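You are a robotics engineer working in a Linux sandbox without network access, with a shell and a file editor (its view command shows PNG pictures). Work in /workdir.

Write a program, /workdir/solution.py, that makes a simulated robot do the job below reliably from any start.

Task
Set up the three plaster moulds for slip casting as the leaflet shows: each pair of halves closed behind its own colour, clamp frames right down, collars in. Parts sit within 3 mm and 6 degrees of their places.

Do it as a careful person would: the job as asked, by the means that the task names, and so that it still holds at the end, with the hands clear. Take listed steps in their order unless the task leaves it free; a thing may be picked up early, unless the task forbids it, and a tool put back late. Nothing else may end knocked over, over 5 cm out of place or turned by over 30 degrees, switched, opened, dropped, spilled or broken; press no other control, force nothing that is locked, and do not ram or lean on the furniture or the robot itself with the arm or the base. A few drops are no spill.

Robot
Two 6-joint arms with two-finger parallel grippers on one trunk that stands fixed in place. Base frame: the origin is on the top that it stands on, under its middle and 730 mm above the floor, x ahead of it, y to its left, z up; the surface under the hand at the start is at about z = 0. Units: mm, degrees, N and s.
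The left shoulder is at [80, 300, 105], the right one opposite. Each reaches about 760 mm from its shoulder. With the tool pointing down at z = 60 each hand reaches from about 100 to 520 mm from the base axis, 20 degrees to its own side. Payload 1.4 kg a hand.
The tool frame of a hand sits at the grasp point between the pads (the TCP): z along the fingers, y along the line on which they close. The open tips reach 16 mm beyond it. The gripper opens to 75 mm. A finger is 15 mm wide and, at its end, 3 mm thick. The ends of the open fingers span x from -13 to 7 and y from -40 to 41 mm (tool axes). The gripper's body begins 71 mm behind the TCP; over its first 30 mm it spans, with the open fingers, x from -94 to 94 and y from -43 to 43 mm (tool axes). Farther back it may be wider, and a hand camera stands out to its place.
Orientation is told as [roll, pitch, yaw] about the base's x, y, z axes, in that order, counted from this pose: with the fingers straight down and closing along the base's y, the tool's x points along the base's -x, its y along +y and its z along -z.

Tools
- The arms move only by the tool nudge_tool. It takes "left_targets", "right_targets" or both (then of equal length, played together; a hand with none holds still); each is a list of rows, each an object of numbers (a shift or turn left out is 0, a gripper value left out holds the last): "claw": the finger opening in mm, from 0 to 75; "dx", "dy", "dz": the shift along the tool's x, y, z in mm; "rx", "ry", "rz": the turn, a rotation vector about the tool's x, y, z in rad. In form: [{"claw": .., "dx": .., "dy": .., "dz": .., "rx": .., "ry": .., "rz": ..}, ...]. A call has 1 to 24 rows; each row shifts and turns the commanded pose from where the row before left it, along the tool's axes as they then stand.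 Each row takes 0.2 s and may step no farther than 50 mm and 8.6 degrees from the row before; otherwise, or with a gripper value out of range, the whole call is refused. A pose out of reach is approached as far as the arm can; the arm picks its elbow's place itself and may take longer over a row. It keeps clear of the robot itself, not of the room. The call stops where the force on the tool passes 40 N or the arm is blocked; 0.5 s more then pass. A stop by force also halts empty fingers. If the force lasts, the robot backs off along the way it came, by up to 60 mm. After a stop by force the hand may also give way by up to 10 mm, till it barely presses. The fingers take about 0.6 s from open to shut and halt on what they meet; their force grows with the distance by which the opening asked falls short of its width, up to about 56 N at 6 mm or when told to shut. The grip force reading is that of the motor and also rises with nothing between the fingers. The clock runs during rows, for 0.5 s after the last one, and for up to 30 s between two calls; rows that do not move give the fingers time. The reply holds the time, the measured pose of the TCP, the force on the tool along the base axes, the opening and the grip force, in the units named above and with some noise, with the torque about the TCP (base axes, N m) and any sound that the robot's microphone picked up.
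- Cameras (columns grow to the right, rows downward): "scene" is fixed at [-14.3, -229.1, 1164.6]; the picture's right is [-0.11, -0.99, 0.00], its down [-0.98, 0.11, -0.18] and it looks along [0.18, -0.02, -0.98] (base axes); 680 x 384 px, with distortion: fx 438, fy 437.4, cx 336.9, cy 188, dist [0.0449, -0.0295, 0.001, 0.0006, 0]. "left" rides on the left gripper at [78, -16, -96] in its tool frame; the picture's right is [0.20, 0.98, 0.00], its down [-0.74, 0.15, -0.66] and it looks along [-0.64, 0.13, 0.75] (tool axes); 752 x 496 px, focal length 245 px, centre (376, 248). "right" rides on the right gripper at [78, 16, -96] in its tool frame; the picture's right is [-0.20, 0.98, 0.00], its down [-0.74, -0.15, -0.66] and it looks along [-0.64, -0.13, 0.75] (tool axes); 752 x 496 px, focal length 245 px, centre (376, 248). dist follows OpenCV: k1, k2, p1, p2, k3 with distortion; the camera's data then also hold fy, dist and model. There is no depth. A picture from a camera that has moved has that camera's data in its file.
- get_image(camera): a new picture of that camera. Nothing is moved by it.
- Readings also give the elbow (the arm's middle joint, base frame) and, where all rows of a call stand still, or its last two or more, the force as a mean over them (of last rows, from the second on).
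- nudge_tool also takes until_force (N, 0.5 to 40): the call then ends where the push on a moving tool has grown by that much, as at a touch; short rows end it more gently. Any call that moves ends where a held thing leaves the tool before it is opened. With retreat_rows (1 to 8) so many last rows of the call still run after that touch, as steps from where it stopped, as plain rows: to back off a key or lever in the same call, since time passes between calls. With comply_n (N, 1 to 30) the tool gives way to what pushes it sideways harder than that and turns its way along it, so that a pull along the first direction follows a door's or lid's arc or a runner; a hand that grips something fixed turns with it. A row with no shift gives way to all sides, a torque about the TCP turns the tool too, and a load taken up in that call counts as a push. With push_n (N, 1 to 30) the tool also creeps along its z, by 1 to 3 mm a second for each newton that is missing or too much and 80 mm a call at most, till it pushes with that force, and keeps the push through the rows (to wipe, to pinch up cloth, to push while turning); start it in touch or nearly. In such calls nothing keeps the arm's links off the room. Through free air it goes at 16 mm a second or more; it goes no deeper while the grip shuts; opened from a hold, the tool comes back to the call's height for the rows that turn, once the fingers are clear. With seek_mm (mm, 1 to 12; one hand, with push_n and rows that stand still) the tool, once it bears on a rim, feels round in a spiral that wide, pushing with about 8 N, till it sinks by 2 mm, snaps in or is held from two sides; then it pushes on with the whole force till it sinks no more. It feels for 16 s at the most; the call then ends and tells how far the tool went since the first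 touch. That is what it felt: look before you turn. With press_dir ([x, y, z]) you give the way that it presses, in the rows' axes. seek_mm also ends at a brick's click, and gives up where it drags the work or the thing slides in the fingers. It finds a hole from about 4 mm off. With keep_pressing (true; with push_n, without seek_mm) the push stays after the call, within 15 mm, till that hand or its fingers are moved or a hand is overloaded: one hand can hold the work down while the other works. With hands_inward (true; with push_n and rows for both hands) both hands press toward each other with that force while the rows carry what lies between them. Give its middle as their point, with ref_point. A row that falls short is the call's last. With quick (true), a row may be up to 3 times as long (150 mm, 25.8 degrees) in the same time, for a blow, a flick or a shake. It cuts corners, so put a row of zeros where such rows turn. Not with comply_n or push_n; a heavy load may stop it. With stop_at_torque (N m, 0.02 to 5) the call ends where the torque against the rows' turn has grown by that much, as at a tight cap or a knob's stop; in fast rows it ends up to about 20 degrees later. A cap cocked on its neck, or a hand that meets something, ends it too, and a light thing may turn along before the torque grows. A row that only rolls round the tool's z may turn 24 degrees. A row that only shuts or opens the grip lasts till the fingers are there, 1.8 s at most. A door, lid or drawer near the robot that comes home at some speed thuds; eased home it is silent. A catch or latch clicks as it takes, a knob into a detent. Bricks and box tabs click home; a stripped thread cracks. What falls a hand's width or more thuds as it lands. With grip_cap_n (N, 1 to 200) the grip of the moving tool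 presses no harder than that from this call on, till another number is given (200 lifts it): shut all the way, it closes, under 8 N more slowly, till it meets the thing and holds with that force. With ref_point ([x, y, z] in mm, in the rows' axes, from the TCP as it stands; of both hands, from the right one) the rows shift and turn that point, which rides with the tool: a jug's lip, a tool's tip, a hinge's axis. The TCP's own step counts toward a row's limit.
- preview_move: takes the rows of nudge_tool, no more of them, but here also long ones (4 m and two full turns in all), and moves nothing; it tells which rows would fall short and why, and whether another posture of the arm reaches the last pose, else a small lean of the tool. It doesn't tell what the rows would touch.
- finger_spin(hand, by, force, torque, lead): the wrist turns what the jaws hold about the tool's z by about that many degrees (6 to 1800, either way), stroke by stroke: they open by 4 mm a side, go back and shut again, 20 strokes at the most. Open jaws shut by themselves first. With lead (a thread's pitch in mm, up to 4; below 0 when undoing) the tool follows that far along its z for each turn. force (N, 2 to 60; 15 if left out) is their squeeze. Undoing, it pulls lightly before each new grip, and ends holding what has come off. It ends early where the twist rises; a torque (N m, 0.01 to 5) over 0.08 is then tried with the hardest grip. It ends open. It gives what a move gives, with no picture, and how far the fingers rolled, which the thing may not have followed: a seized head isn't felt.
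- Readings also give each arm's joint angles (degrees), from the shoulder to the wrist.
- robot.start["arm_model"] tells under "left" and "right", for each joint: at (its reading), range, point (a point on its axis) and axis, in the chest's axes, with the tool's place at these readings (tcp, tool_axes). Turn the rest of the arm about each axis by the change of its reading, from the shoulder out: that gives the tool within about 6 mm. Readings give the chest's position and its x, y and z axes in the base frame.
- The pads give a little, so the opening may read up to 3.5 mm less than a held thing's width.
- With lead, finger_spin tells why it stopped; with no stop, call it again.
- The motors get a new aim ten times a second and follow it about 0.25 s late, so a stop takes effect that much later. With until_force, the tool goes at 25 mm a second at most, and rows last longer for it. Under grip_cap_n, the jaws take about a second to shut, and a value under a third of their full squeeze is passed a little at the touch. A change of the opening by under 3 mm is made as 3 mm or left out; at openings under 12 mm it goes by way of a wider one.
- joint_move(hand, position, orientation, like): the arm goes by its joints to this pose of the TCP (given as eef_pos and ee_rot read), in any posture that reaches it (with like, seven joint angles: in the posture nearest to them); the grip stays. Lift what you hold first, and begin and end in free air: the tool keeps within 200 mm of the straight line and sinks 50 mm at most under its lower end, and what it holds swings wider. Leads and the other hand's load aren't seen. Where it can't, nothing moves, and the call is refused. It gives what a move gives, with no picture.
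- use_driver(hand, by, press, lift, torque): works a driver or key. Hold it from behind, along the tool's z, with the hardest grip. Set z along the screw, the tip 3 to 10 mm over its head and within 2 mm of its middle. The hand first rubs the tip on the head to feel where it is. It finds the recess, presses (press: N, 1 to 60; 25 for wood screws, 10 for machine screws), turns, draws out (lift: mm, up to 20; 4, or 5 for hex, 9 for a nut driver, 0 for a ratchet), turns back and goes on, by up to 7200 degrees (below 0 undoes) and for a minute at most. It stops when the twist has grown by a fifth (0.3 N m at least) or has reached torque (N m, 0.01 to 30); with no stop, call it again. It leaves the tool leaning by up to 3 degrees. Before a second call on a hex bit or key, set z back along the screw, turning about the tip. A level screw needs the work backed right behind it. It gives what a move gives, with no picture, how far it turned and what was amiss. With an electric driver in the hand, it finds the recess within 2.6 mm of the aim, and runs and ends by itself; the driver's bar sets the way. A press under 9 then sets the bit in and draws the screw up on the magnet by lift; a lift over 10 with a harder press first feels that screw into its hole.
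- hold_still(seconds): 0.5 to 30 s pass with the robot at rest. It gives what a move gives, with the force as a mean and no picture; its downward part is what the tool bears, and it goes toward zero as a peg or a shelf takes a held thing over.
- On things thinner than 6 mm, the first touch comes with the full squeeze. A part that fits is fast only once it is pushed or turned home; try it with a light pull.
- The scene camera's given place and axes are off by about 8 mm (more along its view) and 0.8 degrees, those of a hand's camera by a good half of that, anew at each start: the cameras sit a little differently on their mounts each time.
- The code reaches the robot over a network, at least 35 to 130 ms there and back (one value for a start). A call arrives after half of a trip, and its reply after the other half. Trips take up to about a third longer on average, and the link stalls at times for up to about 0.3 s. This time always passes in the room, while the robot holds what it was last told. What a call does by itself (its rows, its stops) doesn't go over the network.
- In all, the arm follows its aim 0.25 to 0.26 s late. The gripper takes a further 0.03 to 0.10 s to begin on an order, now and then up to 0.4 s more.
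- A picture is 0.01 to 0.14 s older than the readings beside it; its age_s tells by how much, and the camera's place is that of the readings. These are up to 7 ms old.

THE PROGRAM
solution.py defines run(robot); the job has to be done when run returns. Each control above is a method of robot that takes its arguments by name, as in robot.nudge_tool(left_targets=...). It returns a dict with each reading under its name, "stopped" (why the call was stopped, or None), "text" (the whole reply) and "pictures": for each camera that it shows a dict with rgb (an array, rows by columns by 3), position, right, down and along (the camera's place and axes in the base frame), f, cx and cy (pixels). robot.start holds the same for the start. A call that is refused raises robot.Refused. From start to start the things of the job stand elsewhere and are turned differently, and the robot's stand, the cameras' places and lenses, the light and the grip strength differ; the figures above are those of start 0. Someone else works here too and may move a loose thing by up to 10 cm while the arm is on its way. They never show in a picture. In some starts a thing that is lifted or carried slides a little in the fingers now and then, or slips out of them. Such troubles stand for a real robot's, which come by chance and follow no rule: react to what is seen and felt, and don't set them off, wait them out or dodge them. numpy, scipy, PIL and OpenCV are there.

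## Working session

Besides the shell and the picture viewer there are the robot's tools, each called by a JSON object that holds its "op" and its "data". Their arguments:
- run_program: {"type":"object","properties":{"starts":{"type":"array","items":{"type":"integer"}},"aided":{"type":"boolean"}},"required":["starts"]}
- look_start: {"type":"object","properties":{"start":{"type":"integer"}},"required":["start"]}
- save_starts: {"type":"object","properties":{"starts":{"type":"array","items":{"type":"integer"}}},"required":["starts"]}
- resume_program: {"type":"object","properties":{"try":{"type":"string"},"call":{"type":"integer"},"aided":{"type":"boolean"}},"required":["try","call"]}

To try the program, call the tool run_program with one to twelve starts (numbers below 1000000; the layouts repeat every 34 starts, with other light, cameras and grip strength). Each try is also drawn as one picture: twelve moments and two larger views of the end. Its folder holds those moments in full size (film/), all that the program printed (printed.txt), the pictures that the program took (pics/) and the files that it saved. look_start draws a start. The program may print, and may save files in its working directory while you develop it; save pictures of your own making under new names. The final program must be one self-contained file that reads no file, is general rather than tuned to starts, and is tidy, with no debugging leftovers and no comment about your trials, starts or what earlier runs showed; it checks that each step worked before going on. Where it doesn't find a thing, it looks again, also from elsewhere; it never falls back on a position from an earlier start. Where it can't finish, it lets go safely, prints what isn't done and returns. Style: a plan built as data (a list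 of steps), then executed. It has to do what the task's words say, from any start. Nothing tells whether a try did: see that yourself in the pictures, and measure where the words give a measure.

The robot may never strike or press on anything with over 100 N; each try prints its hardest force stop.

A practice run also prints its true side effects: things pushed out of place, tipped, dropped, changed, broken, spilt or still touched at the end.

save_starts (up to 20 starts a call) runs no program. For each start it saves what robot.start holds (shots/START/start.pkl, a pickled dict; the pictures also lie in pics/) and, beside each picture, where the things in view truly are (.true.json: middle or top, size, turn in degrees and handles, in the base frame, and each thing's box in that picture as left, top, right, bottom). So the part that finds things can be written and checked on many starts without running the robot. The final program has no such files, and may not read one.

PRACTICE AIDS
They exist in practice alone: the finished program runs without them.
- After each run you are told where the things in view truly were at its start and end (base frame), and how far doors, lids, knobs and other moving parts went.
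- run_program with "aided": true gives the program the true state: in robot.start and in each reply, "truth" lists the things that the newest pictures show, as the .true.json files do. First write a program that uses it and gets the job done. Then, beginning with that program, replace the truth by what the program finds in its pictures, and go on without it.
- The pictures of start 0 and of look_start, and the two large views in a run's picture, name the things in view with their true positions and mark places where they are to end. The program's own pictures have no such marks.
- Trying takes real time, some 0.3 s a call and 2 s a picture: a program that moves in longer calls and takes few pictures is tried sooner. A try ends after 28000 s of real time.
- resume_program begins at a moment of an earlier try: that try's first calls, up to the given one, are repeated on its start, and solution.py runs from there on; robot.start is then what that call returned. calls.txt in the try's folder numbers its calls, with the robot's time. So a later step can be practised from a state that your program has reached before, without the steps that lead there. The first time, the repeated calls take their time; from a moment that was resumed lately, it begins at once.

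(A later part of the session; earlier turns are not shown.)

{"op": "run_program", "data": {"starts": [236,237,238,239,241,244,246,248,250,252,256,266], "aided": true}}

```text
start 236: the program ran to its end; ended at 1641 s after 1171 calls; force stops 0; side effects: none; picture: runs/023_start236/film.png
truly, at the start (base frame, mm): casting bed middle [280.0, 24.0, 18.0], turned 40.0 degrees; mould foot middle [255.0, 235.0, 21.0], turned -90.0 degrees; short mould half middle [355.0, 234.0, 32.0], turned 90.0 degrees; short mould half middle [231.0, -425.0, 28.0], turned 124.0 degrees; clamp frame middle [255.0, -330.0, 17.0], turned -90.0 degrees; pouring collar middle [455.0, 200.0, 22.0], turned -90.0 degrees; tall mould half middle [355.0, -226.0, 44.0], turned 90.0 degrees; tall mould half middle [352.0, 391.0, 44.0], turned -117.0 degrees; clamp frame middle [455.0, -240.0, 17.0], turned -90.0 degrees; pouring collar middle [455.0, 275.0, 22.0], turned -90.0 degrees; mould foot middle [244.0, 384.0, 21.0], turned -120.0 degrees; medium mould half middle [396.0, -453.0, 29.0], turned 176.0 degrees; medium mould half middle [355.0, 293.0, 38.0], turned -90.0 degrees; clamp frame middle [455.0, -335.0, 17.0], turned -90.0 degrees; pouring collar middle [455.0, 350.0, 22.0], turned -90.0 degrees; mould parts board middle [355.0, 0.0, 5.0], turned -90.0 degrees
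truly, at the end (base frame, mm): casting bed middle [282.0, 26.0, 18.0], turned 40.0 degrees; mould foot middle [361.0, 97.0, 32.0], turned -49.0 degrees; short mould half middle [190.0, -47.0, 61.0], turned -140.0 degrees; short mould half middle [210.0, -31.0, 61.0], turned 39.0 degrees; clamp frame middle [280.0, 29.0, 94.0], turned 40.0 degrees; pouring collar middle [280.0, 29.0, 113.0], turned -20.0 degrees; mould foot middle [280.0, 28.0, 31.0], turned 131.0 degrees; tall mould half middle [290.0, 37.0, 73.0], turned 40.0 degrees; tall mould half middle [270.0, 21.0, 73.0], turned -140.0 degrees; clamp frame middle [200.0, -39.0, 70.0], turned -50.0 degrees; pouring collar middle [199.0, -40.0, 89.0], turned -110.0 degrees; mould foot middle [200.0, -39.0, 32.0], turned 131.0 degrees; medium mould half middle [370.0, 106.0, 67.0], turned 41.0 degrees; medium mould half middle [351.0, 89.0, 67.0], turned -139.0 degrees; clamp frame middle [361.0, 96.0, 82.0], turned -139.0 degrees; pouring collar middle [360.0, 97.0, 101.0], turned 162.0 degrees
All three moulds are set up.

start 237: the program ran to its end; ended at 1359 s after 957 calls; force stops 0; side effects: none; picture: runs/023_start237/film.png
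truly, at the start (base frame, mm): casting bed middle [283.0, 83.0, 18.0], turned 76.0 degrees; mould foot middle [217.0, 342.0, 21.0], turned 49.0 degrees; short mould half middle [355.0, -189.0, 32.0], turned -90.0 degrees; pouring collar middle [451.0, 191.0, 22.0], turned -118.0 degrees; mould foot middle [256.0, -327.0, 17.0], turned 144.0 degrees; tall mould half middle [355.0, -126.0, 44.0], turned 90.0 degrees; tall mould half middle [309.0, 552.0, 15.0], turned -82.0 degrees; clamp frame middle [451.0, -153.0, 17.0], turned -139.0 degrees; pouring collar middle [467.0, 341.0, 22.0], turned -112.0 degrees; mould foot middle [196.0, 495.0, 21.0], turned 140.0 degrees; medium mould half middle [355.0, -256.0, 38.0], turned 90.0 degrees; medium mould half middle [355.0, 393.0, 38.0], turned -90.0 degrees; clamp frame middle [455.0, -235.0, 17.0], turned -90.0 degrees; pouring collar middle [474.0, 450.0, 22.0], turned 136.0 degrees; mould parts board middle [355.0, 100.0, 5.0], turned -90.0 degrees; rust red t-shirt middle [307.0, -497.0, 44.0], its own corners (two of the hem, then the upper outer ends) [[213.0, -505.0, 3.0], [317.0, -479.0, 2.0], [226.0, -626.0, 12.0], [238.0, -438.0, 1.0]], the middle of its top edge [417.0, -529.0, 5.0], 12% lying open
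truly, at the end (base frame, mm): casting bed middle [283.0, 83.0, 18.0], turned 76.0 degrees; mould foot middle [254.0, -18.0, 32.0], turned 76.0 degrees; short mould half middle [257.0, -6.0, 61.0], turned 77.0 degrees; short mould half middle [252.0, -31.0, 61.0], turned -103.0 degrees; clamp frame middle [255.0, -18.0, 70.0], turned 77.0 degrees; pouring collar middle [280.0, 84.0, 113.0], turned -115.0 degrees; mould foot middle [305.0, 186.0, 32.0], turned 167.0 degrees; tall mould half middle [277.0, 73.0, 73.0], turned -104.0 degrees; tall mould half middle [284.0, 97.0, 73.0], turned 76.0 degrees; clamp frame middle [281.0, 85.0, 94.0], turned -14.0 degrees; pouring collar middle [306.0, 186.0, 101.0], turned -166.0 degrees; mould foot middle [280.0, 84.0, 31.0], turned -14.0 degrees; medium mould half middle [308.0, 199.0, 67.0], turned 77.0 degrees; medium mould half middle [302.0, 174.0, 67.0], turned -103.0 degrees; clamp frame middle [305.0, 187.0, 82.0], turned -13.0 degrees; pouring collar middle [255.0, -19.0, 89.0], turned 60.0 degrees
All three moulds are set up.

start 238: the program ran to its end; ended at 1397 s after 1004 calls; force stops 0; side effects: none; picture: runs/023_start238/film.png
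truly, at the start (base frame, mm): casting bed middle [108.0, -158.0, 17.0], turned 169.0 degrees; mould foot middle [104.0, -34.0, 17.0], turned 43.0 degrees; short mould half middle [196.0, -37.0, 32.0], turned -105.0 degrees; short mould half middle [285.0, -539.0, 32.0], turned -91.0 degrees; clamp frame middle [184.0, -578.0, 17.0], turned -91.0 degrees; pouring collar middle [385.0, -131.0, 22.0], turned 4.0 degrees; mould foot middle [170.0, -659.0, 18.0], turned 78.0 degrees; tall mould half middle [192.0, -464.0, 44.0], turned -72.0 degrees; tall mould half middle [260.0, 139.0, 44.0], turned 10.0 degrees; clamp frame middle [386.0, -492.0, 17.0], turned -91.0 degrees; pouring collar middle [394.0, 23.0, 22.0], turned -91.0 degrees; mould foot middle [178.0, 159.0, 19.0], turned 15.0 degrees; medium mould half middle [308.0, -645.0, 38.0], turned 33.0 degrees; medium mould half middle [294.0, 43.0, 38.0], turned -91.0 degrees; clamp frame middle [384.0, -587.0, 17.0], turned -91.0 degrees; pouring collar middle [377.0, 111.0, 22.0], turned -68.0 degrees
truly, at the end (base frame, mm): casting bed middle [107.0, -158.0, 17.0], turned 170.0 degrees; mould foot middle [208.0, -180.0, 36.0], turned -11.0 degrees; short mould half middle [195.0, -178.0, 64.0], turned 169.0 degrees; short mould half middle [220.0, -183.0, 66.0], turned -12.0 degrees; clamp frame middle [208.0, -180.0, 74.0], turned 79.0 degrees; pouring collar middle [0.0, -144.0, 103.0], turned 6.0 degrees; mould foot middle [2.0, -141.0, 25.0], turned 80.0 degrees; tall mould half middle [91.0, -159.0, 71.0], turned 169.0 degrees; tall mould half middle [116.0, -163.0, 73.0], turned -11.0 degrees; clamp frame middle [0.0, -141.0, 76.0], turned -11.0 degrees; pouring collar middle [102.0, -161.0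, 112.0], turned -84.0 degrees; mould foot middle [106.0, -161.0, 31.0], turned -101.0 degrees; medium mould half middle [-12.0, -139.0, 60.0], turned 169.0 degrees; medium mould half middle [13.0, -144.0, 61.0], turned -11.0 degrees; clamp frame middle [102.0, -161.0, 93.0], turned -11.0 degrees; pouring collar middle [207.0, -180.0, 93.0], turned -38.0 degrees
All three moulds are set up.

start 239: the program ran to its end; ended at 1110 s after 774 calls; force stops 0; side effects: none; picture: runs/023_start239/film.png
truly, at the start (base frame, mm): casting bed middle [204.0, 26.0, 18.0], turned 126.0 degrees; mould foot middle [247.0, 233.0, 21.0], turned 15.0 degrees; short mould half middle [361.0, 276.0, 32.0], turned -59.0 degrees; short mould half middle [356.0, -174.0, 32.0], turned -139.0 degrees; clamp frame middle [255.0, -280.0, 17.0], turned -90.0 degrees; pouring collar middle [455.0, 250.0, 22.0], turned -90.0 degrees; mould foot middle [338.0, -337.0, 21.0], turned -92.0 degrees; tall mould half middle [120.0, -178.0, 35.0], turned -105.0 degrees; tall mould half middle [368.0, 465.0, 41.0], turned -130.0 degrees; clamp frame middle [463.0, -177.0, 17.0], turned 100.0 degrees; pouring collar middle [455.0, 325.0, 22.0], turned -90.0 degrees; mould foot middle [174.0, 425.0, 18.0], turned 10.0 degrees; medium mould half middle [199.0, -366.0, 35.0], turned -33.0 degrees; medium mould half middle [339.0, 354.0, 38.0], turned 121.0 degrees; clamp frame middle [455.0, -285.0, 17.0], turned -90.0 degrees; pouring collar middle [442.0, 420.0, 22.0], turned 51.0 degrees
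truly, at the end (base frame, mm): casting bed middle [205.0, 26.0, 18.0], turned 126.0 degrees; mould foot middle [202.0, 24.0, 31.0], turned -144.0 degrees; short mould half middle [257.0, -51.0, 61.0], turned 125.0 degrees; short mould half middle [272.0, -72.0, 61.0], turned -55.0 degrees; clamp frame middle [141.0, 109.0, 82.0], turned 125.0 degrees; pouring collar middle [265.0, -62.0, 89.0], turned -145.0 degrees; mould foot middle [264.0, -61.0, 32.0], turned 35.0 degrees; tall mould half middle [210.0, 14.0, 73.0], turned -54.0 degrees; tall mould half middle [195.0, 34.0, 73.0], turned 126.0 degrees; clamp frame middle [203.0, 24.0, 94.0], turned 126.0 degrees; pouring collar middle [202.0, 23.0, 113.0], turned -56.0 degrees; mould foot middle [140.0, 108.0, 31.0], turned 126.0 degrees; medium mould half middle [133.0, 119.0, 67.0], turned 125.0 degrees; medium mould half middle [148.0, 97.0, 67.0], turned -55.0 degrees; clamp frame middle [265.0, -61.0, 70.0], turned -55.0 degrees; pouring collar middle [141.0, 107.0, 101.0], turned 44.0 degrees
All three moulds are set up.

start 241: the program ran to its end; ended at 1143 s after 778 calls; force stops 0; side effects: none; picture: runs/023_start241/film.png
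truly, at the start (base frame, mm): casting bed middle [230.0, 183.0, 18.0], turned -89.0 degrees; mould foot middle [181.0, 403.0, 21.0], turned -30.0 degrees; short mould half middle [325.0, 418.0, 32.0], turned 91.0 degrees; short mould half middle [126.0, -189.0, 15.0], turned 46.0 degrees; clamp frame middle [233.0, -147.0, 17.0], turned -89.0 degrees; pouring collar middle [430.0, 360.0, 22.0], turned 128.0 degrees; mould foot middle [204.0, -18.0, 21.0], turned -178.0 degrees; tall mould half middle [294.0, -264.0, 15.0], turned 158.0 degrees; tall mould half middle [330.0, 543.0, 44.0], turned 68.0 degrees; clamp frame middle [432.0, -54.0, 17.0], turned -89.0 degrees; pouring collar middle [424.0, 461.0, 22.0], turned -89.0 degrees; mould foot middle [222.0, 587.0, 20.0], turned -172.0 degrees; medium mould half middle [349.0, -187.0, 38.0], turned -151.0 degrees; medium mould half middle [324.0, 478.0, 38.0], turned -89.0 degrees; clamp frame middle [433.0, -149.0, 17.0], turned -89.0 degrees; pouring collar middle [423.0, 536.0, 22.0], turned -89.0 degrees
truly, at the end (base frame, mm): casting bed middle [231.0, 183.0, 18.0], turned -89.0 degrees; mould foot middle [232.0, 289.0, 32.0], turned -90.0 degrees; short mould half middle [231.0, 302.0, 61.0], turned 92.0 degrees; short mould half middle [232.0, 276.0, 61.0], turned -89.0 degrees; clamp frame middle [234.0, 183.0, 94.0], turned 1.0 degrees; pouring collar middle [235.0, 78.0, 101.0], turned 8.0 degrees; mould foot middle [234.0, 183.0, 31.0], turned -179.0 degrees; tall mould half middle [235.0, 171.0, 73.0], turned -88.0 degrees; tall mould half middle [234.0, 196.0, 73.0], turned 92.0 degrees; clamp frame middle [235.0, 79.0, 82.0], turned 1.0 degrees; pouring collar middle [235.0, 184.0, 113.0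], turned 140.0 degrees; mould foot middle [235.0, 79.0, 32.0], turned 91.0 degrees; medium mould half middle [236.0, 66.0, 67.0], turned -89.0 degrees; medium mould half middle [235.0, 91.0, 67.0], turned 91.0 degrees; clamp frame middle [231.0, 289.0, 70.0], turned -178.0 degrees; pouring collar middle [232.0, 288.0, 89.0], turned -100.0 degrees
All three moulds are set up.

start 244: the program ran to its end; ended at 432 s after 293 calls; force stops 0; side effects: none; picture: runs/023_start244/film.png
truly, at the start (base frame, mm): casting bed middle [276.0, -39.0, 18.0], turned -24.0 degrees; mould foot middle [54.0, 145.0, 12.0], turned -6.0 degrees; short mould half middle [355.0, 234.0, 32.0], turned 90.0 degrees; short mould half middle [210.0, -427.0, 15.0], turned 84.0 degrees; clamp frame middle [255.0, -330.0, 17.0], turned -90.0 degrees; pouring collar middle [468.0, 119.0, 22.0], turned -32.0 degrees; mould foot middle [219.0, -220.0, 21.0], turned -16.0 degrees; tall mould half middle [363.0, -449.0, 35.0], turned 57.0 degrees; tall mould half middle [355.0, 351.0, 44.0], turned -90.0 degrees; clamp frame middle [455.0, -240.0, 17.0], turned -90.0 degrees; pouring collar middle [455.0, 275.0, 22.0], turned -90.0 degrees; mould foot middle [253.0, 408.0, 19.0], turned 97.0 degrees; medium mould half middle [363.0, -297.0, 38.0], turned 77.0 degrees; medium mould half middle [355.0, 293.0, 38.0], turned -90.0 degrees; clamp frame middle [455.0, -335.0, 17.0], turned -90.0 degrees; pouring collar middle [466.0, 343.0, 22.0], turned 28.0 degrees
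truly, at the end (base frame, mm): casting bed middle [276.0, -39.0, 18.0], turned -24.0 degrees; mould foot middle [54.0, 145.0, 12.0], turned -6.0 degrees; short mould half middle [210.0, -427.0, 15.0], turned 84.0 degrees; clamp frame middle [255.0, -330.0, 17.0], turned -90.0 degrees; pouring collar middle [468.0, 119.0, 22.0], turned -32.0 degrees; mould foot middle [276.0, -36.0, 32.0], turned -114.0 degrees; tall mould half middle [363.0, -449.0, 35.0], turned 57.0 degrees; tall mould half middle [355.0, 351.0, 44.0], turned -90.0 degrees; clamp frame middle [455.0, -240.0, 17.0], turned -90.0 degrees; mould foot middle [373.0, -79.0, 32.0], turned 66.0 degrees; medium mould half middle [363.0, -297.0, 38.0], turned 77.0 degrees; medium mould half middle [355.0, 293.0, 38.0], turned -90.0 degrees; clamp frame middle [455.0, -335.0, 17.0], turned -90.0 degrees; rust red t-shirt middle [307.0, -597.0, 44.0], its own corners (two of the hem, then the upper outer ends) [[213.0, -605.0, 3.0], [317.0, -579.0, 2.0], [226.0, -726.0, 12.0], [238.0, -538.0, 1.0]], the middle of its top edge [417.0, -629.0, 5.0], 12% lying open
Not done: foot of the red mould, left half of the red mould, left half of the blue mould, left half of the green mould, right half of the red mould, right half of the blue mould, right half of the green mould, closed pair of the red mould, closed pair of the blue mould, closed pair of the green mould, frame of the red mould, frame of the blue mould, frame of the green mould, collar of the red mould, collar of the blue mould, collar of the green mould, check of the red mould, check of the blue mould, check of the green mould.

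start 246: the program ran to its end; ended at 1292 s after 875 calls; force stops 0; side effects: none; picture: runs/023_start246/film.png
truly, at the start (base frame, mm): casting bed middle [230.0, 2.0, 18.0], turned 171.0 degrees; mould foot middle [-9.0, 137.0, 12.0], turned 5.0 degrees; short mould half middle [227.0, 255.0, 32.0], turned 153.0 degrees; short mould half middle [212.0, -367.0, 29.0], turned -129.0 degrees; clamp frame middle [205.0, -280.0, 17.0], turned -90.0 degrees; pouring collar middle [419.0, 153.0, 22.0], turned -34.0 degrees; mould foot middle [205.0, -138.0, 21.0], turned 117.0 degrees; tall mould half middle [305.0, -176.0, 44.0], turned 90.0 degrees; tall mould half middle [305.0, 401.0, 44.0], turned -90.0 degrees; clamp frame middle [405.0, -190.0, 17.0], turned -90.0 degrees; pouring collar middle [420.0, 327.0, 22.0], turned 170.0 degrees; mould foot middle [120.0, 433.0, 17.0], turned -137.0 degrees; medium mould half middle [305.0, -256.0, 38.0], turned -134.0 degrees; medium mould half middle [305.0, 343.0, 38.0], turned -90.0 degrees; clamp frame middle [427.0, -289.0, 17.0], turned -143.0 degrees; pouring collar middle [405.0, 400.0, 22.0], turned -90.0 degrees
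truly, at the end (base frame, mm): casting bed middle [231.0, 2.0, 18.0], turned 171.0 degrees; mould foot middle [126.0, 16.0, 31.0], turned 171.0 degrees; short mould half middle [321.0, -15.0, 61.0], turned 170.0 degrees; short mould half middle [346.0, -20.0, 61.0], turned -10.0 degrees; clamp frame middle [126.0, 15.0, 82.0], turned 80.0 degrees; pouring collar middle [334.0, -18.0, 89.0], turned -103.0 degrees; mould foot middle [230.0, -1.0, 31.0], turned -9.0 degrees; tall mould half middle [243.0, -3.0, 73.0], turned -9.0 degrees; tall mould half middle [218.0, 0.0, 73.0], turned 171.0 degrees; clamp frame middle [231.0, -1.0, 94.0], turned -8.0 degrees; pouring collar middle [230.0, -2.0, 113.0], turned -168.0 degrees; mould foot middle [334.0, -17.0, 32.0], turned -100.0 degrees; medium mould half middle [114.0, 18.0, 67.0], turned 170.0 degrees; medium mould half middle [139.0, 13.0, 67.0], turned -10.0 degrees; clamp frame middle [333.0, -17.0, 70.0], turned -10.0 degrees; pouring collar middle [126.0, 16.0, 101.0], turned -100.0 degrees
All three moulds are set up.

start 248: the program ran to its end; ended at 1827 s after 838 calls; force stops 0; side effects: none; picture: runs/023_start248/film.png
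truly, at the start (base frame, mm): casting bed middle [265.0, -51.0, 18.0], turned -161.0 degrees; mould foot middle [315.0, 235.0, 21.0], turned 89.0 degrees; short mould half middle [165.0, 151.0, 28.0], turned -130.0 degrees; short mould half middle [170.0, -376.0, 29.0], turned -126.0 degrees; clamp frame middle [255.0, -330.0, 17.0], turned -90.0 degrees; pouring collar middle [446.0, 157.0, 22.0], turned -60.0 degrees; mould foot middle [349.0, -443.0, 12.0], turned -66.0 degrees; tall mould half middle [230.0, -222.0, 44.0], turned -97.0 degrees; tall mould half middle [568.0, 343.0, 15.0], turned -157.0 degrees; clamp frame middle [455.0, -240.0, 17.0], turned -90.0 degrees; pouring collar middle [455.0, 275.0, 22.0], turned -90.0 degrees; mould foot middle [257.0, 388.0, 21.0], turned -130.0 degrees; medium mould half middle [372.0, -240.0, 38.0], turned 133.0 degrees; medium mould half middle [309.0, 302.0, 38.0], turned -89.0 degrees; clamp frame middle [455.0, -335.0, 17.0], turned -90.0 degrees; pouring collar middle [440.0, 384.0, 22.0], turned 147.0 degrees
truly, at the end (base frame, mm): casting bed middle [265.0, -51.0, 18.0], turned -161.0 degrees; mould foot middle [166.0, -88.0, 32.0], turned -161.0 degrees; short mould half middle [380.0, -14.0, 61.0], turned 18.0 degrees; short mould half middle [353.0, -23.0, 61.0], turned -161.0 degrees; clamp frame middle [255.0, -330.0, 17.0], turned -90.0 degrees; pouring collar middle [446.0, 157.0, 22.0], turned -60.0 degrees; mould foot middle [365.0, -19.0, 32.0], turned -161.0 degrees; tall mould half middle [279.0, -50.0, 73.0], turned 19.0 degrees; tall mould half middle [568.0, 343.0, 15.0], turned -157.0 degrees; clamp frame middle [455.0, -240.0, 17.0], turned -90.0 degrees; pouring collar middle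 [455.0, 275.0, 22.0], turned -90.0 degrees; mould foot middle [266.0, -54.0, 32.0], turned 19.0 degrees; medium mould half middle [153.0, -92.0, 67.0], turned -161.0 degrees; medium mould half middle [179.0, -83.0, 67.0], turned 19.0 degrees; clamp frame middle [455.0, -335.0, 17.0], turned -90.0 degrees; pouring collar middle [440.0, 384.0, 22.0], turned 147.0 degrees
Not done: right half of the blue mould, closed pair of the red mould, closed pair of the blue mould, closed pair of the green mould, frame of the red mould, frame of the blue mould, frame of the green mould, collar of the red mould, collar of the blue mould, collar of the green mould, check of the red mould, check of the blue mould, check of the green mould.

start 250: the program ran to its end; ended at 1014 s after 740 calls; force stops 0; side effects: none; picture: runs/023_start250/film.png
truly, at the start (base frame, mm): casting bed middle [234.0, -61.0, 18.0], turned 144.0 degrees; mould foot middle [131.0, 138.0, 12.0], turned 12.0 degrees; short mould half middle [301.0, 185.0, 32.0], turned 103.0 degrees; short mould half middle [373.0, -299.0, 32.0], turned 70.0 degrees; clamp frame middle [255.0, -330.0, 17.0], turned -90.0 degrees; pouring collar middle [455.0, 200.0, 22.0], turned -90.0 degrees; mould foot middle [214.0, -420.0, 17.0], turned -85.0 degrees; tall mould half middle [223.0, -249.0, 44.0], turned 75.0 degrees; tall mould half middle [378.0, 391.0, 44.0], turned 46.0 degrees; clamp frame middle [455.0, -240.0, 17.0], turned -90.0 degrees; pouring collar middle [455.0, 275.0, 22.0], turned -90.0 degrees; mould foot middle [179.0, 356.0, 18.0], turned -95.0 degrees; medium mould half middle [347.0, -453.0, 29.0], turned -161.0 degrees; medium mould half middle [355.0, 293.0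, 38.0], turned -90.0 degrees; clamp frame middle [455.0, -335.0, 17.0], turned -90.0 degrees; pouring collar middle [472.0, 391.0, 22.0], turned -172.0 degrees
truly, at the end (base frame, mm): casting bed middle [234.0, -60.0, 18.0], turned 144.0 degrees; mould foot middle [318.0, -124.0, 32.0], turned -126.0 degrees; short mould half middle [307.0, -117.0, 61.0], turned 145.0 degrees; short mould half middle [328.0, -132.0, 61.0], turned -35.0 degrees; clamp frame middle [147.0, -1.0, 82.0], turned 53.0 degrees; pouring collar middle [232.0, -63.0, 113.0], turned 144.0 degrees; mould foot middle [232.0, -62.0, 31.0], turned 54.0 degrees; tall mould half middle [243.0, -70.0, 73.0], turned -36.0 degrees; tall mould half middle [222.0, -56.0, 73.0], turned 144.0 degrees; clamp frame middle [318.0, -124.0, 70.0], turned -35.0 degrees; pouring collar middle [317.0, -124.0, 89.0], turned 166.0 degrees; mould foot middle [147.0, -1.0, 31.0], turned -36.0 degrees; medium mould half middle [137.0, 6.0, 67.0], turned 144.0 degrees; medium mould half middle [158.0, -9.0, 67.0], turned -37.0 degrees; clamp frame middle [233.0, -63.0, 94.0], turned 54.0 degrees; pouring collar middle [148.0, -1.0, 101.0], turned 58.0 degrees
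All three moulds are set up.

start 252: the program ran to its end; ended at 1099 s after 785 calls; force stops 0; side effects: none; picture: runs/023_start252/film.png
truly, at the start (base frame, mm): casting bed middle [192.0, -122.0, 18.0], turned 172.0 degrees; mould foot middle [175.0, 30.0, 18.0], turned -87.0 degrees; short mould half middle [269.0, 13.0, 32.0], turned 63.0 degrees; short mould half middle [330.0, -438.0, 32.0], turned -49.0 degrees; clamp frame middle [242.0, -521.0, 17.0], turned 24.0 degrees; pouring collar middle [442.0, -79.0, 22.0], turned -50.0 degrees; mould foot middle [176.0, -439.0, 18.0], turned -176.0 degrees; tall mould half middle [255.0, -652.0, 14.0], turned 120.0 degrees; tall mould half middle [355.0, 151.0, 44.0], turned -90.0 degrees; clamp frame middle [471.0, -463.0, 17.0], turned -177.0 degrees; pouring collar middle [448.0, 68.0, 22.0], turned -31.0 degrees; mould foot middle [167.0, 120.0, 17.0], turned 2.0 degrees; medium mould half middle [386.0, -610.0, 35.0], turned -119.0 degrees; medium mould half middle [355.0, 93.0, 38.0], turned -90.0 degrees; clamp frame middle [455.0, -535.0, 17.0], turned -90.0 degrees; pouring collar middle [455.0, 150.0, 22.0], turned -90.0 degrees
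truly, at the end (base frame, mm): casting bed middle [191.0, -122.0, 18.0], turned 172.0 degrees; mould foot middle [189.0, -124.0, 31.0], turned 172.0 degrees; short mould half middle [304.0, -143.0, 67.0], turned -8.0 degrees; short mould half middle [278.0, -139.0, 66.0], turned 171.0 degrees; clamp frame middle [82.0, -110.0, 76.0], turned -8.0 degrees; pouring collar middle [81.0, -110.0, 95.0], turned 80.0 degrees; mould foot middle [86.0, -109.0, 26.0], turned 171.0 degrees; tall mould half middle [175.0, -123.0, 72.0], turned 172.0 degrees; tall mould half middle [199.0, -127.0, 74.0], turned -9.0 degrees; clamp frame middle [291.0, -140.0, 76.0], turned -8.0 degrees; pouring collar middle [184.0, -126.0, 113.0], turned -21.0 degrees; mould foot middle [293.0, -140.0, 37.0], turned -8.0 degrees; medium mould half middle [71.0, -108.0, 61.0], turned 172.0 degrees; medium mould half middle [96.0, -111.0, 62.0], turned -9.0 degrees; clamp frame middle [186.0, -125.0, 94.0], turned -8.0 degrees; pouring collar middle [289.0, -142.0, 95.0], turned -98.0 degrees
All three moulds are set up.

start 256: the program ran to its end; ended at 1354 s after 971 calls; force stops 0; side effects: none; picture: runs/023_start256/film.png
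truly, at the start (base frame, mm): casting bed middle [296.0, 171.0, 18.0], turned -180.0 degrees; mould foot middle [157.0, 337.0, 16.0], turned 72.0 degrees; short mould half middle [228.0, 426.0, 32.0], turned 95.0 degrees; short mould half middle [164.0, -154.0, 28.0], turned 44.0 degrees; clamp frame middle [255.0, -130.0, 17.0], turned -90.0 degrees; pouring collar middle [455.0, 400.0, 22.0], turned -90.0 degrees; mould foot middle [251.0, -3.0, 21.0], turned 22.0 degrees; tall mould half middle [130.0, 24.0, 35.0], turned -16.0 degrees; tall mould half middle [315.0, 561.0, 44.0], turned -67.0 degrees; clamp frame middle [455.0, -40.0, 17.0], turned -90.0 degrees; pouring collar middle [453.0, 529.0, 22.0], turned -101.0 degrees; mould foot middle [224.0, 560.0, 21.0], turned 75.0 degrees; medium mould half middle [304.0, -255.0, 29.0], turned 1.0 degrees; medium mould half middle [351.0, 460.0, 38.0], turned -87.0 degrees; clamp frame middle [464.0, -118.0, 17.0], turned 167.0 degrees; pouring collar middle [442.0, 593.0, 22.0], turned -74.0 degrees
truly, at the end (base frame, mm): casting bed middle [296.0, 171.0, 18.0], turned -180.0 degrees; mould foot middle [192.0, 168.0, 31.0], turned 0.0 degrees; short mould half middle [415.0, 168.0, 61.0], turned 1.0 degrees; short mould half middle [389.0, 169.0, 61.0], turned -179.0 degrees; clamp frame middle [402.0, 168.0, 70.0], turned -179.0 degrees; pouring collar middle [403.0, 168.0, 89.0], turned 63.0 degrees; mould foot middle [297.0, 168.0, 31.0], turned -90.0 degrees; tall mould half middle [285.0, 168.0, 73.0], turned 180.0 degrees; tall mould half middle [310.0, 168.0, 73.0], turned 0.0 degrees; clamp frame middle [297.0, 168.0, 94.0], turned -90.0 degrees; pouring collar middle [297.0, 168.0, 113.0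], turned -129.0 degrees; mould foot middle [401.0, 169.0, 32.0], turned -180.0 degrees; medium mould half middle [205.0, 168.0, 67.0], turned 0.0 degrees; medium mould half middle [179.0, 168.0, 67.0], turned 180.0 degrees; clamp frame middle [192.0, 168.0, 82.0], turned -90.0 degrees; pouring collar middle [192.0, 167.0, 101.0], turned 153.0 degrees
All three moulds are set up.

start 266: the program ran to its end; ended at 1203 s after 840 calls; force stops 0; side effects: none; picture: runs/023_start266/film.png
truly, at the start (base frame, mm): casting bed middle [191.0, 125.0, 18.0], turned 171.0 degrees; mould foot middle [248.0, 277.0, 21.0], turned -90.0 degrees; short mould half middle [348.0, 276.0, 32.0], turned 90.0 degrees; short mould half middle [332.0, -255.0, 32.0], turned 27.0 degrees; clamp frame middle [252.0, -288.0, 17.0], turned -90.0 degrees; pouring collar middle [455.0, 148.0, 22.0], turned -36.0 degrees; tall mould half middle [361.0, 438.0, 44.0], turned 30.0 degrees; clamp frame middle [451.0, -197.0, 17.0], turned -90.0 degrees; pouring collar middle [448.0, 318.0, 22.0], turned -90.0 degrees; mould foot middle [165.0, 325.0, 17.0], turned -90.0 degrees; medium mould half middle [395.0, -426.0, 29.0], turned -152.0 degrees; medium mould half middle [347.0, 336.0, 38.0], turned -90.0 degrees; clamp frame middle [452.0, -292.0, 17.0], turned -90.0 degrees; pouring collar middle [447.0, 393.0, 22.0], turned -90.0 degrees; rust red t-shirt middle [307.0, -547.0, 44.0], its own corners (two of the hem, then the upper outer ends) [[213.0, -555.0, 3.0], [317.0, -529.0, 2.0], [226.0, -676.0, 12.0], [238.0, -488.0, 1.0]], the middle of its top edge [417.0, -579.0, 5.0], 12% lying open; mould parts board middle [349.0, 42.0, 5.0], turned -90.0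 degrees
truly, at the end (base frame, mm): casting bed middle [191.0, 125.0, 18.0], turned 171.0 degrees; mould foot middle [295.0, 106.0, 32.0], turned 171.0 degrees; short mould half middle [307.0, 103.0, 61.0], turned -9.0 degrees; short mould half middle [281.0, 108.0, 61.0], turned 171.0 degrees; clamp frame middle [86.0, 138.0, 82.0], turned 81.0 degrees; pouring collar middle [295.0, 106.0, 89.0], turned -140.0 degrees; mould foot middle [190.0, 123.0, 31.0], turned -9.0 degrees; tall mould half middle [178.0, 124.0, 73.0], turned 171.0 degrees; tall mould half middle [202.0, 120.0, 73.0], turned -8.0 degrees; clamp frame middle [294.0, 106.0, 70.0], turned -9.0 degrees; pouring collar middle [190.0, 122.0, 113.0], turned -50.0 degrees; mould foot middle [86.0, 138.0, 31.0], turned -99.0 degrees; medium mould half middle [73.0, 141.0, 67.0], turned 171.0 degrees; medium mould half middle [99.0, 136.0, 67.0], turned -9.0 degrees; clamp frame middle [191.0, 123.0, 94.0], turned -9.0 degrees; pouring collar middle [87.0, 139.0, 101.0], turned -81.0 degrees
All three moulds are set up.
```

```bash
cd /workdir; grep -n "==" runs/023_start244/log.txt | grep -v risk | cut -c1-170; grep -c risk runs/023_start244/log.txt; grep "== risk" runs/023_start244/log.txt | sort | uniq -c | sort -k1nr | head -50;  grep -n "==" runs/023_start248/log.txt | grep -v "risk" | cut -c1-170
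```

```text
25:== SCENE missing []
31:== DO foot of the blue mould right True 0.00 [ 207. -220.   20.] 0 56
95:== RESULT foot of the blue mould [-0.4 -0.7 -0.6 -0.2 0.3 -0.2] []
96:== DO foot of the green mould left True 1.00 [245. 408.  20.] 10 56
174:== RESULT foot of the green mould [0.6 -0.4 -1.1 0.4 -0.2 -0.4] []
178:== DO foot of the red mould left True 2.60 [ 43. 145.  12.] 0 56
194:== TROUBLE the left arm was stopped: out of reach
199:== DO foot of the red mould left True 2.70 [ 41. 144.  12.] 0 56
215:== TROUBLE the left arm was stopped: out of reach
221:== DO foot of the red mould left True 4.20 [ 41. 144.  12.] 20 56
237:== TROUBLE the left arm was stopped: out of reach
242:== DO foot of the red mould left True 4.30 [ 41. 145.  12.] 20 56
258:== TROUBLE the left arm was stopped: out of reach
260:== DO foot of the red mould left True 4.70 [ 41. 144.  12.] 0 56
276:== TROUBLE the left arm was stopped: out of reach
278:== DO foot of the red mould left True 5.10 [ 41. 145.  12.] 0 56
294:== TROUBLE the left arm was stopped: out of reach
310:== DO foot of the red mould left True 5.70 [ 41. 145.  12.] 20 56
329:== TROUBLE the left arm was stopped: out of reach
347:== DO foot of the red mould left True 6.70 [ 40. 145.  13.] 20 56
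363:== TROUBLE the left arm was stopped: out of reach
369:== DO foot of the red mould left True 6.80 [ 40. 145.  13.] 20 56
385:== TROUBLE the left arm was stopped: out of reach
393:== DO foot of the red mould left True 7.20 [ 41. 144.  12.] 0 56
409:== TROUBLE the left arm was stopped: out of reach
411:== DO foot of the red mould left True 7.50 [ 41. 144.  12.] 0 56
423:== TROUBLE the left arm was stopped: out of reach
430:== DO foot of the red mould left False 7.70 [ 41. 144.  12.] 0 56
446:== TROUBLE the left arm was stopped: out of reach
450:== END cpu 89.43
29
      2 == risk right [ 42. 145.  30.] [-0.2  0.  -1. ] inf
      2 == risk right [ 43. 144.  26.] [-0.2  0.  -1. ] inf
      2 == risk right [ 44. 145.  27.] [-0.4  0.  -0.9] inf
      2 == risk right [ 45. 143.  29.] [-0.4  0.  -0.9] inf
      1 == risk left [ 25. 146.  24.] [-0. -0. -1.] 0
      1 == risk left [ 37. 145.  27.] [ 0.3 -0.  -0.9] 0
      1 == risk left [ 38. 145.  27.] [ 0.3 -0.  -0.9] 0
      1 == risk left [ 41. 144.  26.] [-0. -0. -1.] 0
      1 == risk left [ 41. 145.  26.] [ 0.2 -0.  -1. ] 0
      1 == risk left [ 41. 145.  26.] [-0. -0. -1.] inf
      1 == risk left [ 41. 145.  29.] [-0. -0. -1.] inf
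      1 == risk left [ 43. 145.  25.] [-0.  0. -1.] 0
      1 == risk left [ 44. 145.  27.] [-0.4  0.  -0.9] inf
      1 == risk left [ 45. 144.  27.] [-0.4  0.  -0.9] 0
      1 == risk left [169.   6.  45.] [-0. -0. -1.] 0
      1 == risk left [169.   6.  46.] [-0. -0. -1.] 0
      1 == risk left [170.   8.  46.] [-0.2 -0.3 -0.9] 0
      1 == risk left [171.   3.  46.] [-0.3  0.1 -0.9] 0
      1 == risk right [ 207. -220.   34.] [ 0.  0. -1.] 0
      1 == risk right [ 39. 145.  30.] [ 0.2 -0.  -1. ] inf
      1 == risk right [ 40. 145.  26.] [ 0.2 -0.  -1. ] inf
      1 == risk right [ 41. 145.  26.] [-0. -0. -1.] inf
      1 == risk right [ 41. 145.  29.] [-0. -0. -1.] inf
      1 == risk right [ 47. 144.  27.] [-0.5  0.1 -0.9] inf
      1 == risk right [169.   6.  45.] [-0. -0. -1.] 0
25:== SCENE missing ['blue half']
28:== DO foot of the blue mould left True 0.00 [253. 388.  20.] 0 56
50:== SLID [-0.5 -0.0 1.5 -0.0 -2.2 -0.1]
97:== RESULT foot of the blue mould [-0.1 -0.6 -0.9 -0.0 -0.1 0.1] []
98:== DO foot of the red mould right True 0.30 [ 344. -444.   11.] 0 56
153:== RESULT foot of the red mould [0.6 -0.1 -0.9 0.3 0.0 -0.4] []
154:== DO foot of the green mould left True 0.00 [310. 235.  20.] 0 56
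217:== RESULT foot of the green mould [0.1 -0.0 -0.8 0.1 0.4 -0.2] []
298:== SCENE missing []
304:== DO left half of the red mould left True 0.50 [159. 150.  28.] 10 56
329:== SLID [-0.5 -0.0 -0.1 0.1 -2.6 -0.0]
370:== RESULT left half of the red mould [-1.3 0.0 -0.1 -0.1 0.6 0.2] []
371:== DO left half of the blue mould right True 1.30 [ 225. -224.   44.] 0 56
435:== RESULT left half of the blue mould [-1.3 0.6 0.8 -0.1 0.2 -0.1] []
436:== DO left half of the green mould left True 1.00 [305. 300.  39.] 0 56
506:== RESULT left half of the green mould [-0.9 -0.9 0.9 -0.3 0.1 0.6] []
510:== DO right half of the green mould right True 1.30 [ 366. -239.   38.] 10 56
571:== RESULT right half of the green mould [1.6 -1.0 0.6 -0.1 0.1 0.1] ['[-0.6 -1.0 0.4 0.0 -0.2 0.2]']
572:== DO right half of the blue mould right False 7.50 [ 533. -120.   45.] 40 56
581:== TROUBLE the goal is out of reach
583:== DO right half of the red mould right False 8.30 [ 164. -378.   29.] 20 25
628:== DO right half of the red mould right True 1.30 [ 171. -476.   23.] 10 56
684:== RESULT right half of the red mould [0.0 -1.0 0.1 -0.2 0.3 0.4] ['[-1.4 -0.7 0.3 -0.0 -0.4 -0.3]']
685:== DO right half of the blue mould right False 9.30 [ 546. -115.   41.] 60 56
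715:== TROUBLE the blue half was not gripped well
717:== LOST blue half [ 547. -110.   39.]
748:== SCENE missing []
749:== TROUBLE there is no way to do the right half of the blue mould
751:== LOST blue half [ 557. -122.   29.]
819:== SCENE missing []
820:== TROUBLE there is no way to do the right half of the blue mould
822:== LOST blue half [570. -53.  20.]
862:== SCENE missing []
863:== DO right half of the blue mould right False 14.30 [ 563. -114.   37.] 100 56
887:== TROUBLE the fingers don't get down beside the blue half
889:== DO right half of the blue mould right False 15.50 [ 563. -114.   37.] 120 56
916:== TROUBLE the fingers don't get down beside the blue half
918:== DO right half of the blue mould right False 16.80 [ 563. -114.   37.] 100 56
942:== TROUBLE the fingers don't get down beside the blue half
944:== DO right half of the blue mould right False 17.30 [ 563. -114.   37.] 120 50
949:== TROUBLE the blue half is not where it was
951:== LOST blue half [ 563. -114.   37.]
997:== SCENE missing []
998:== TROUBLE there is no way to do the right half of the blue mould
1000:== LOST blue half [ 596. -114.  -13.]
1104:== SCENE missing []
1105:== TROUBLE there is no way to do the right half of the blue mould
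1107:== LOST blue half [ 588. -117.   14.]
1162:== SCENE missing []
1163:== TROUBLE there is no way to do the right half of the blue mould
1165:== LOST blue half [ 571. -141.   44.]
1265:== SCENE missing []
1266:== TROUBLE there is no way to do the right half of the blue mould
1268:== LOST blue half [587. -51.  24.]
1291:== SCENE missing []
1292:== DO right half of the blue mould right False 15.40 [ 567. -114.   41.] 110 56
1297:== TROUBLE the blue half is not where it was
1301:== END cpu 670.99
```

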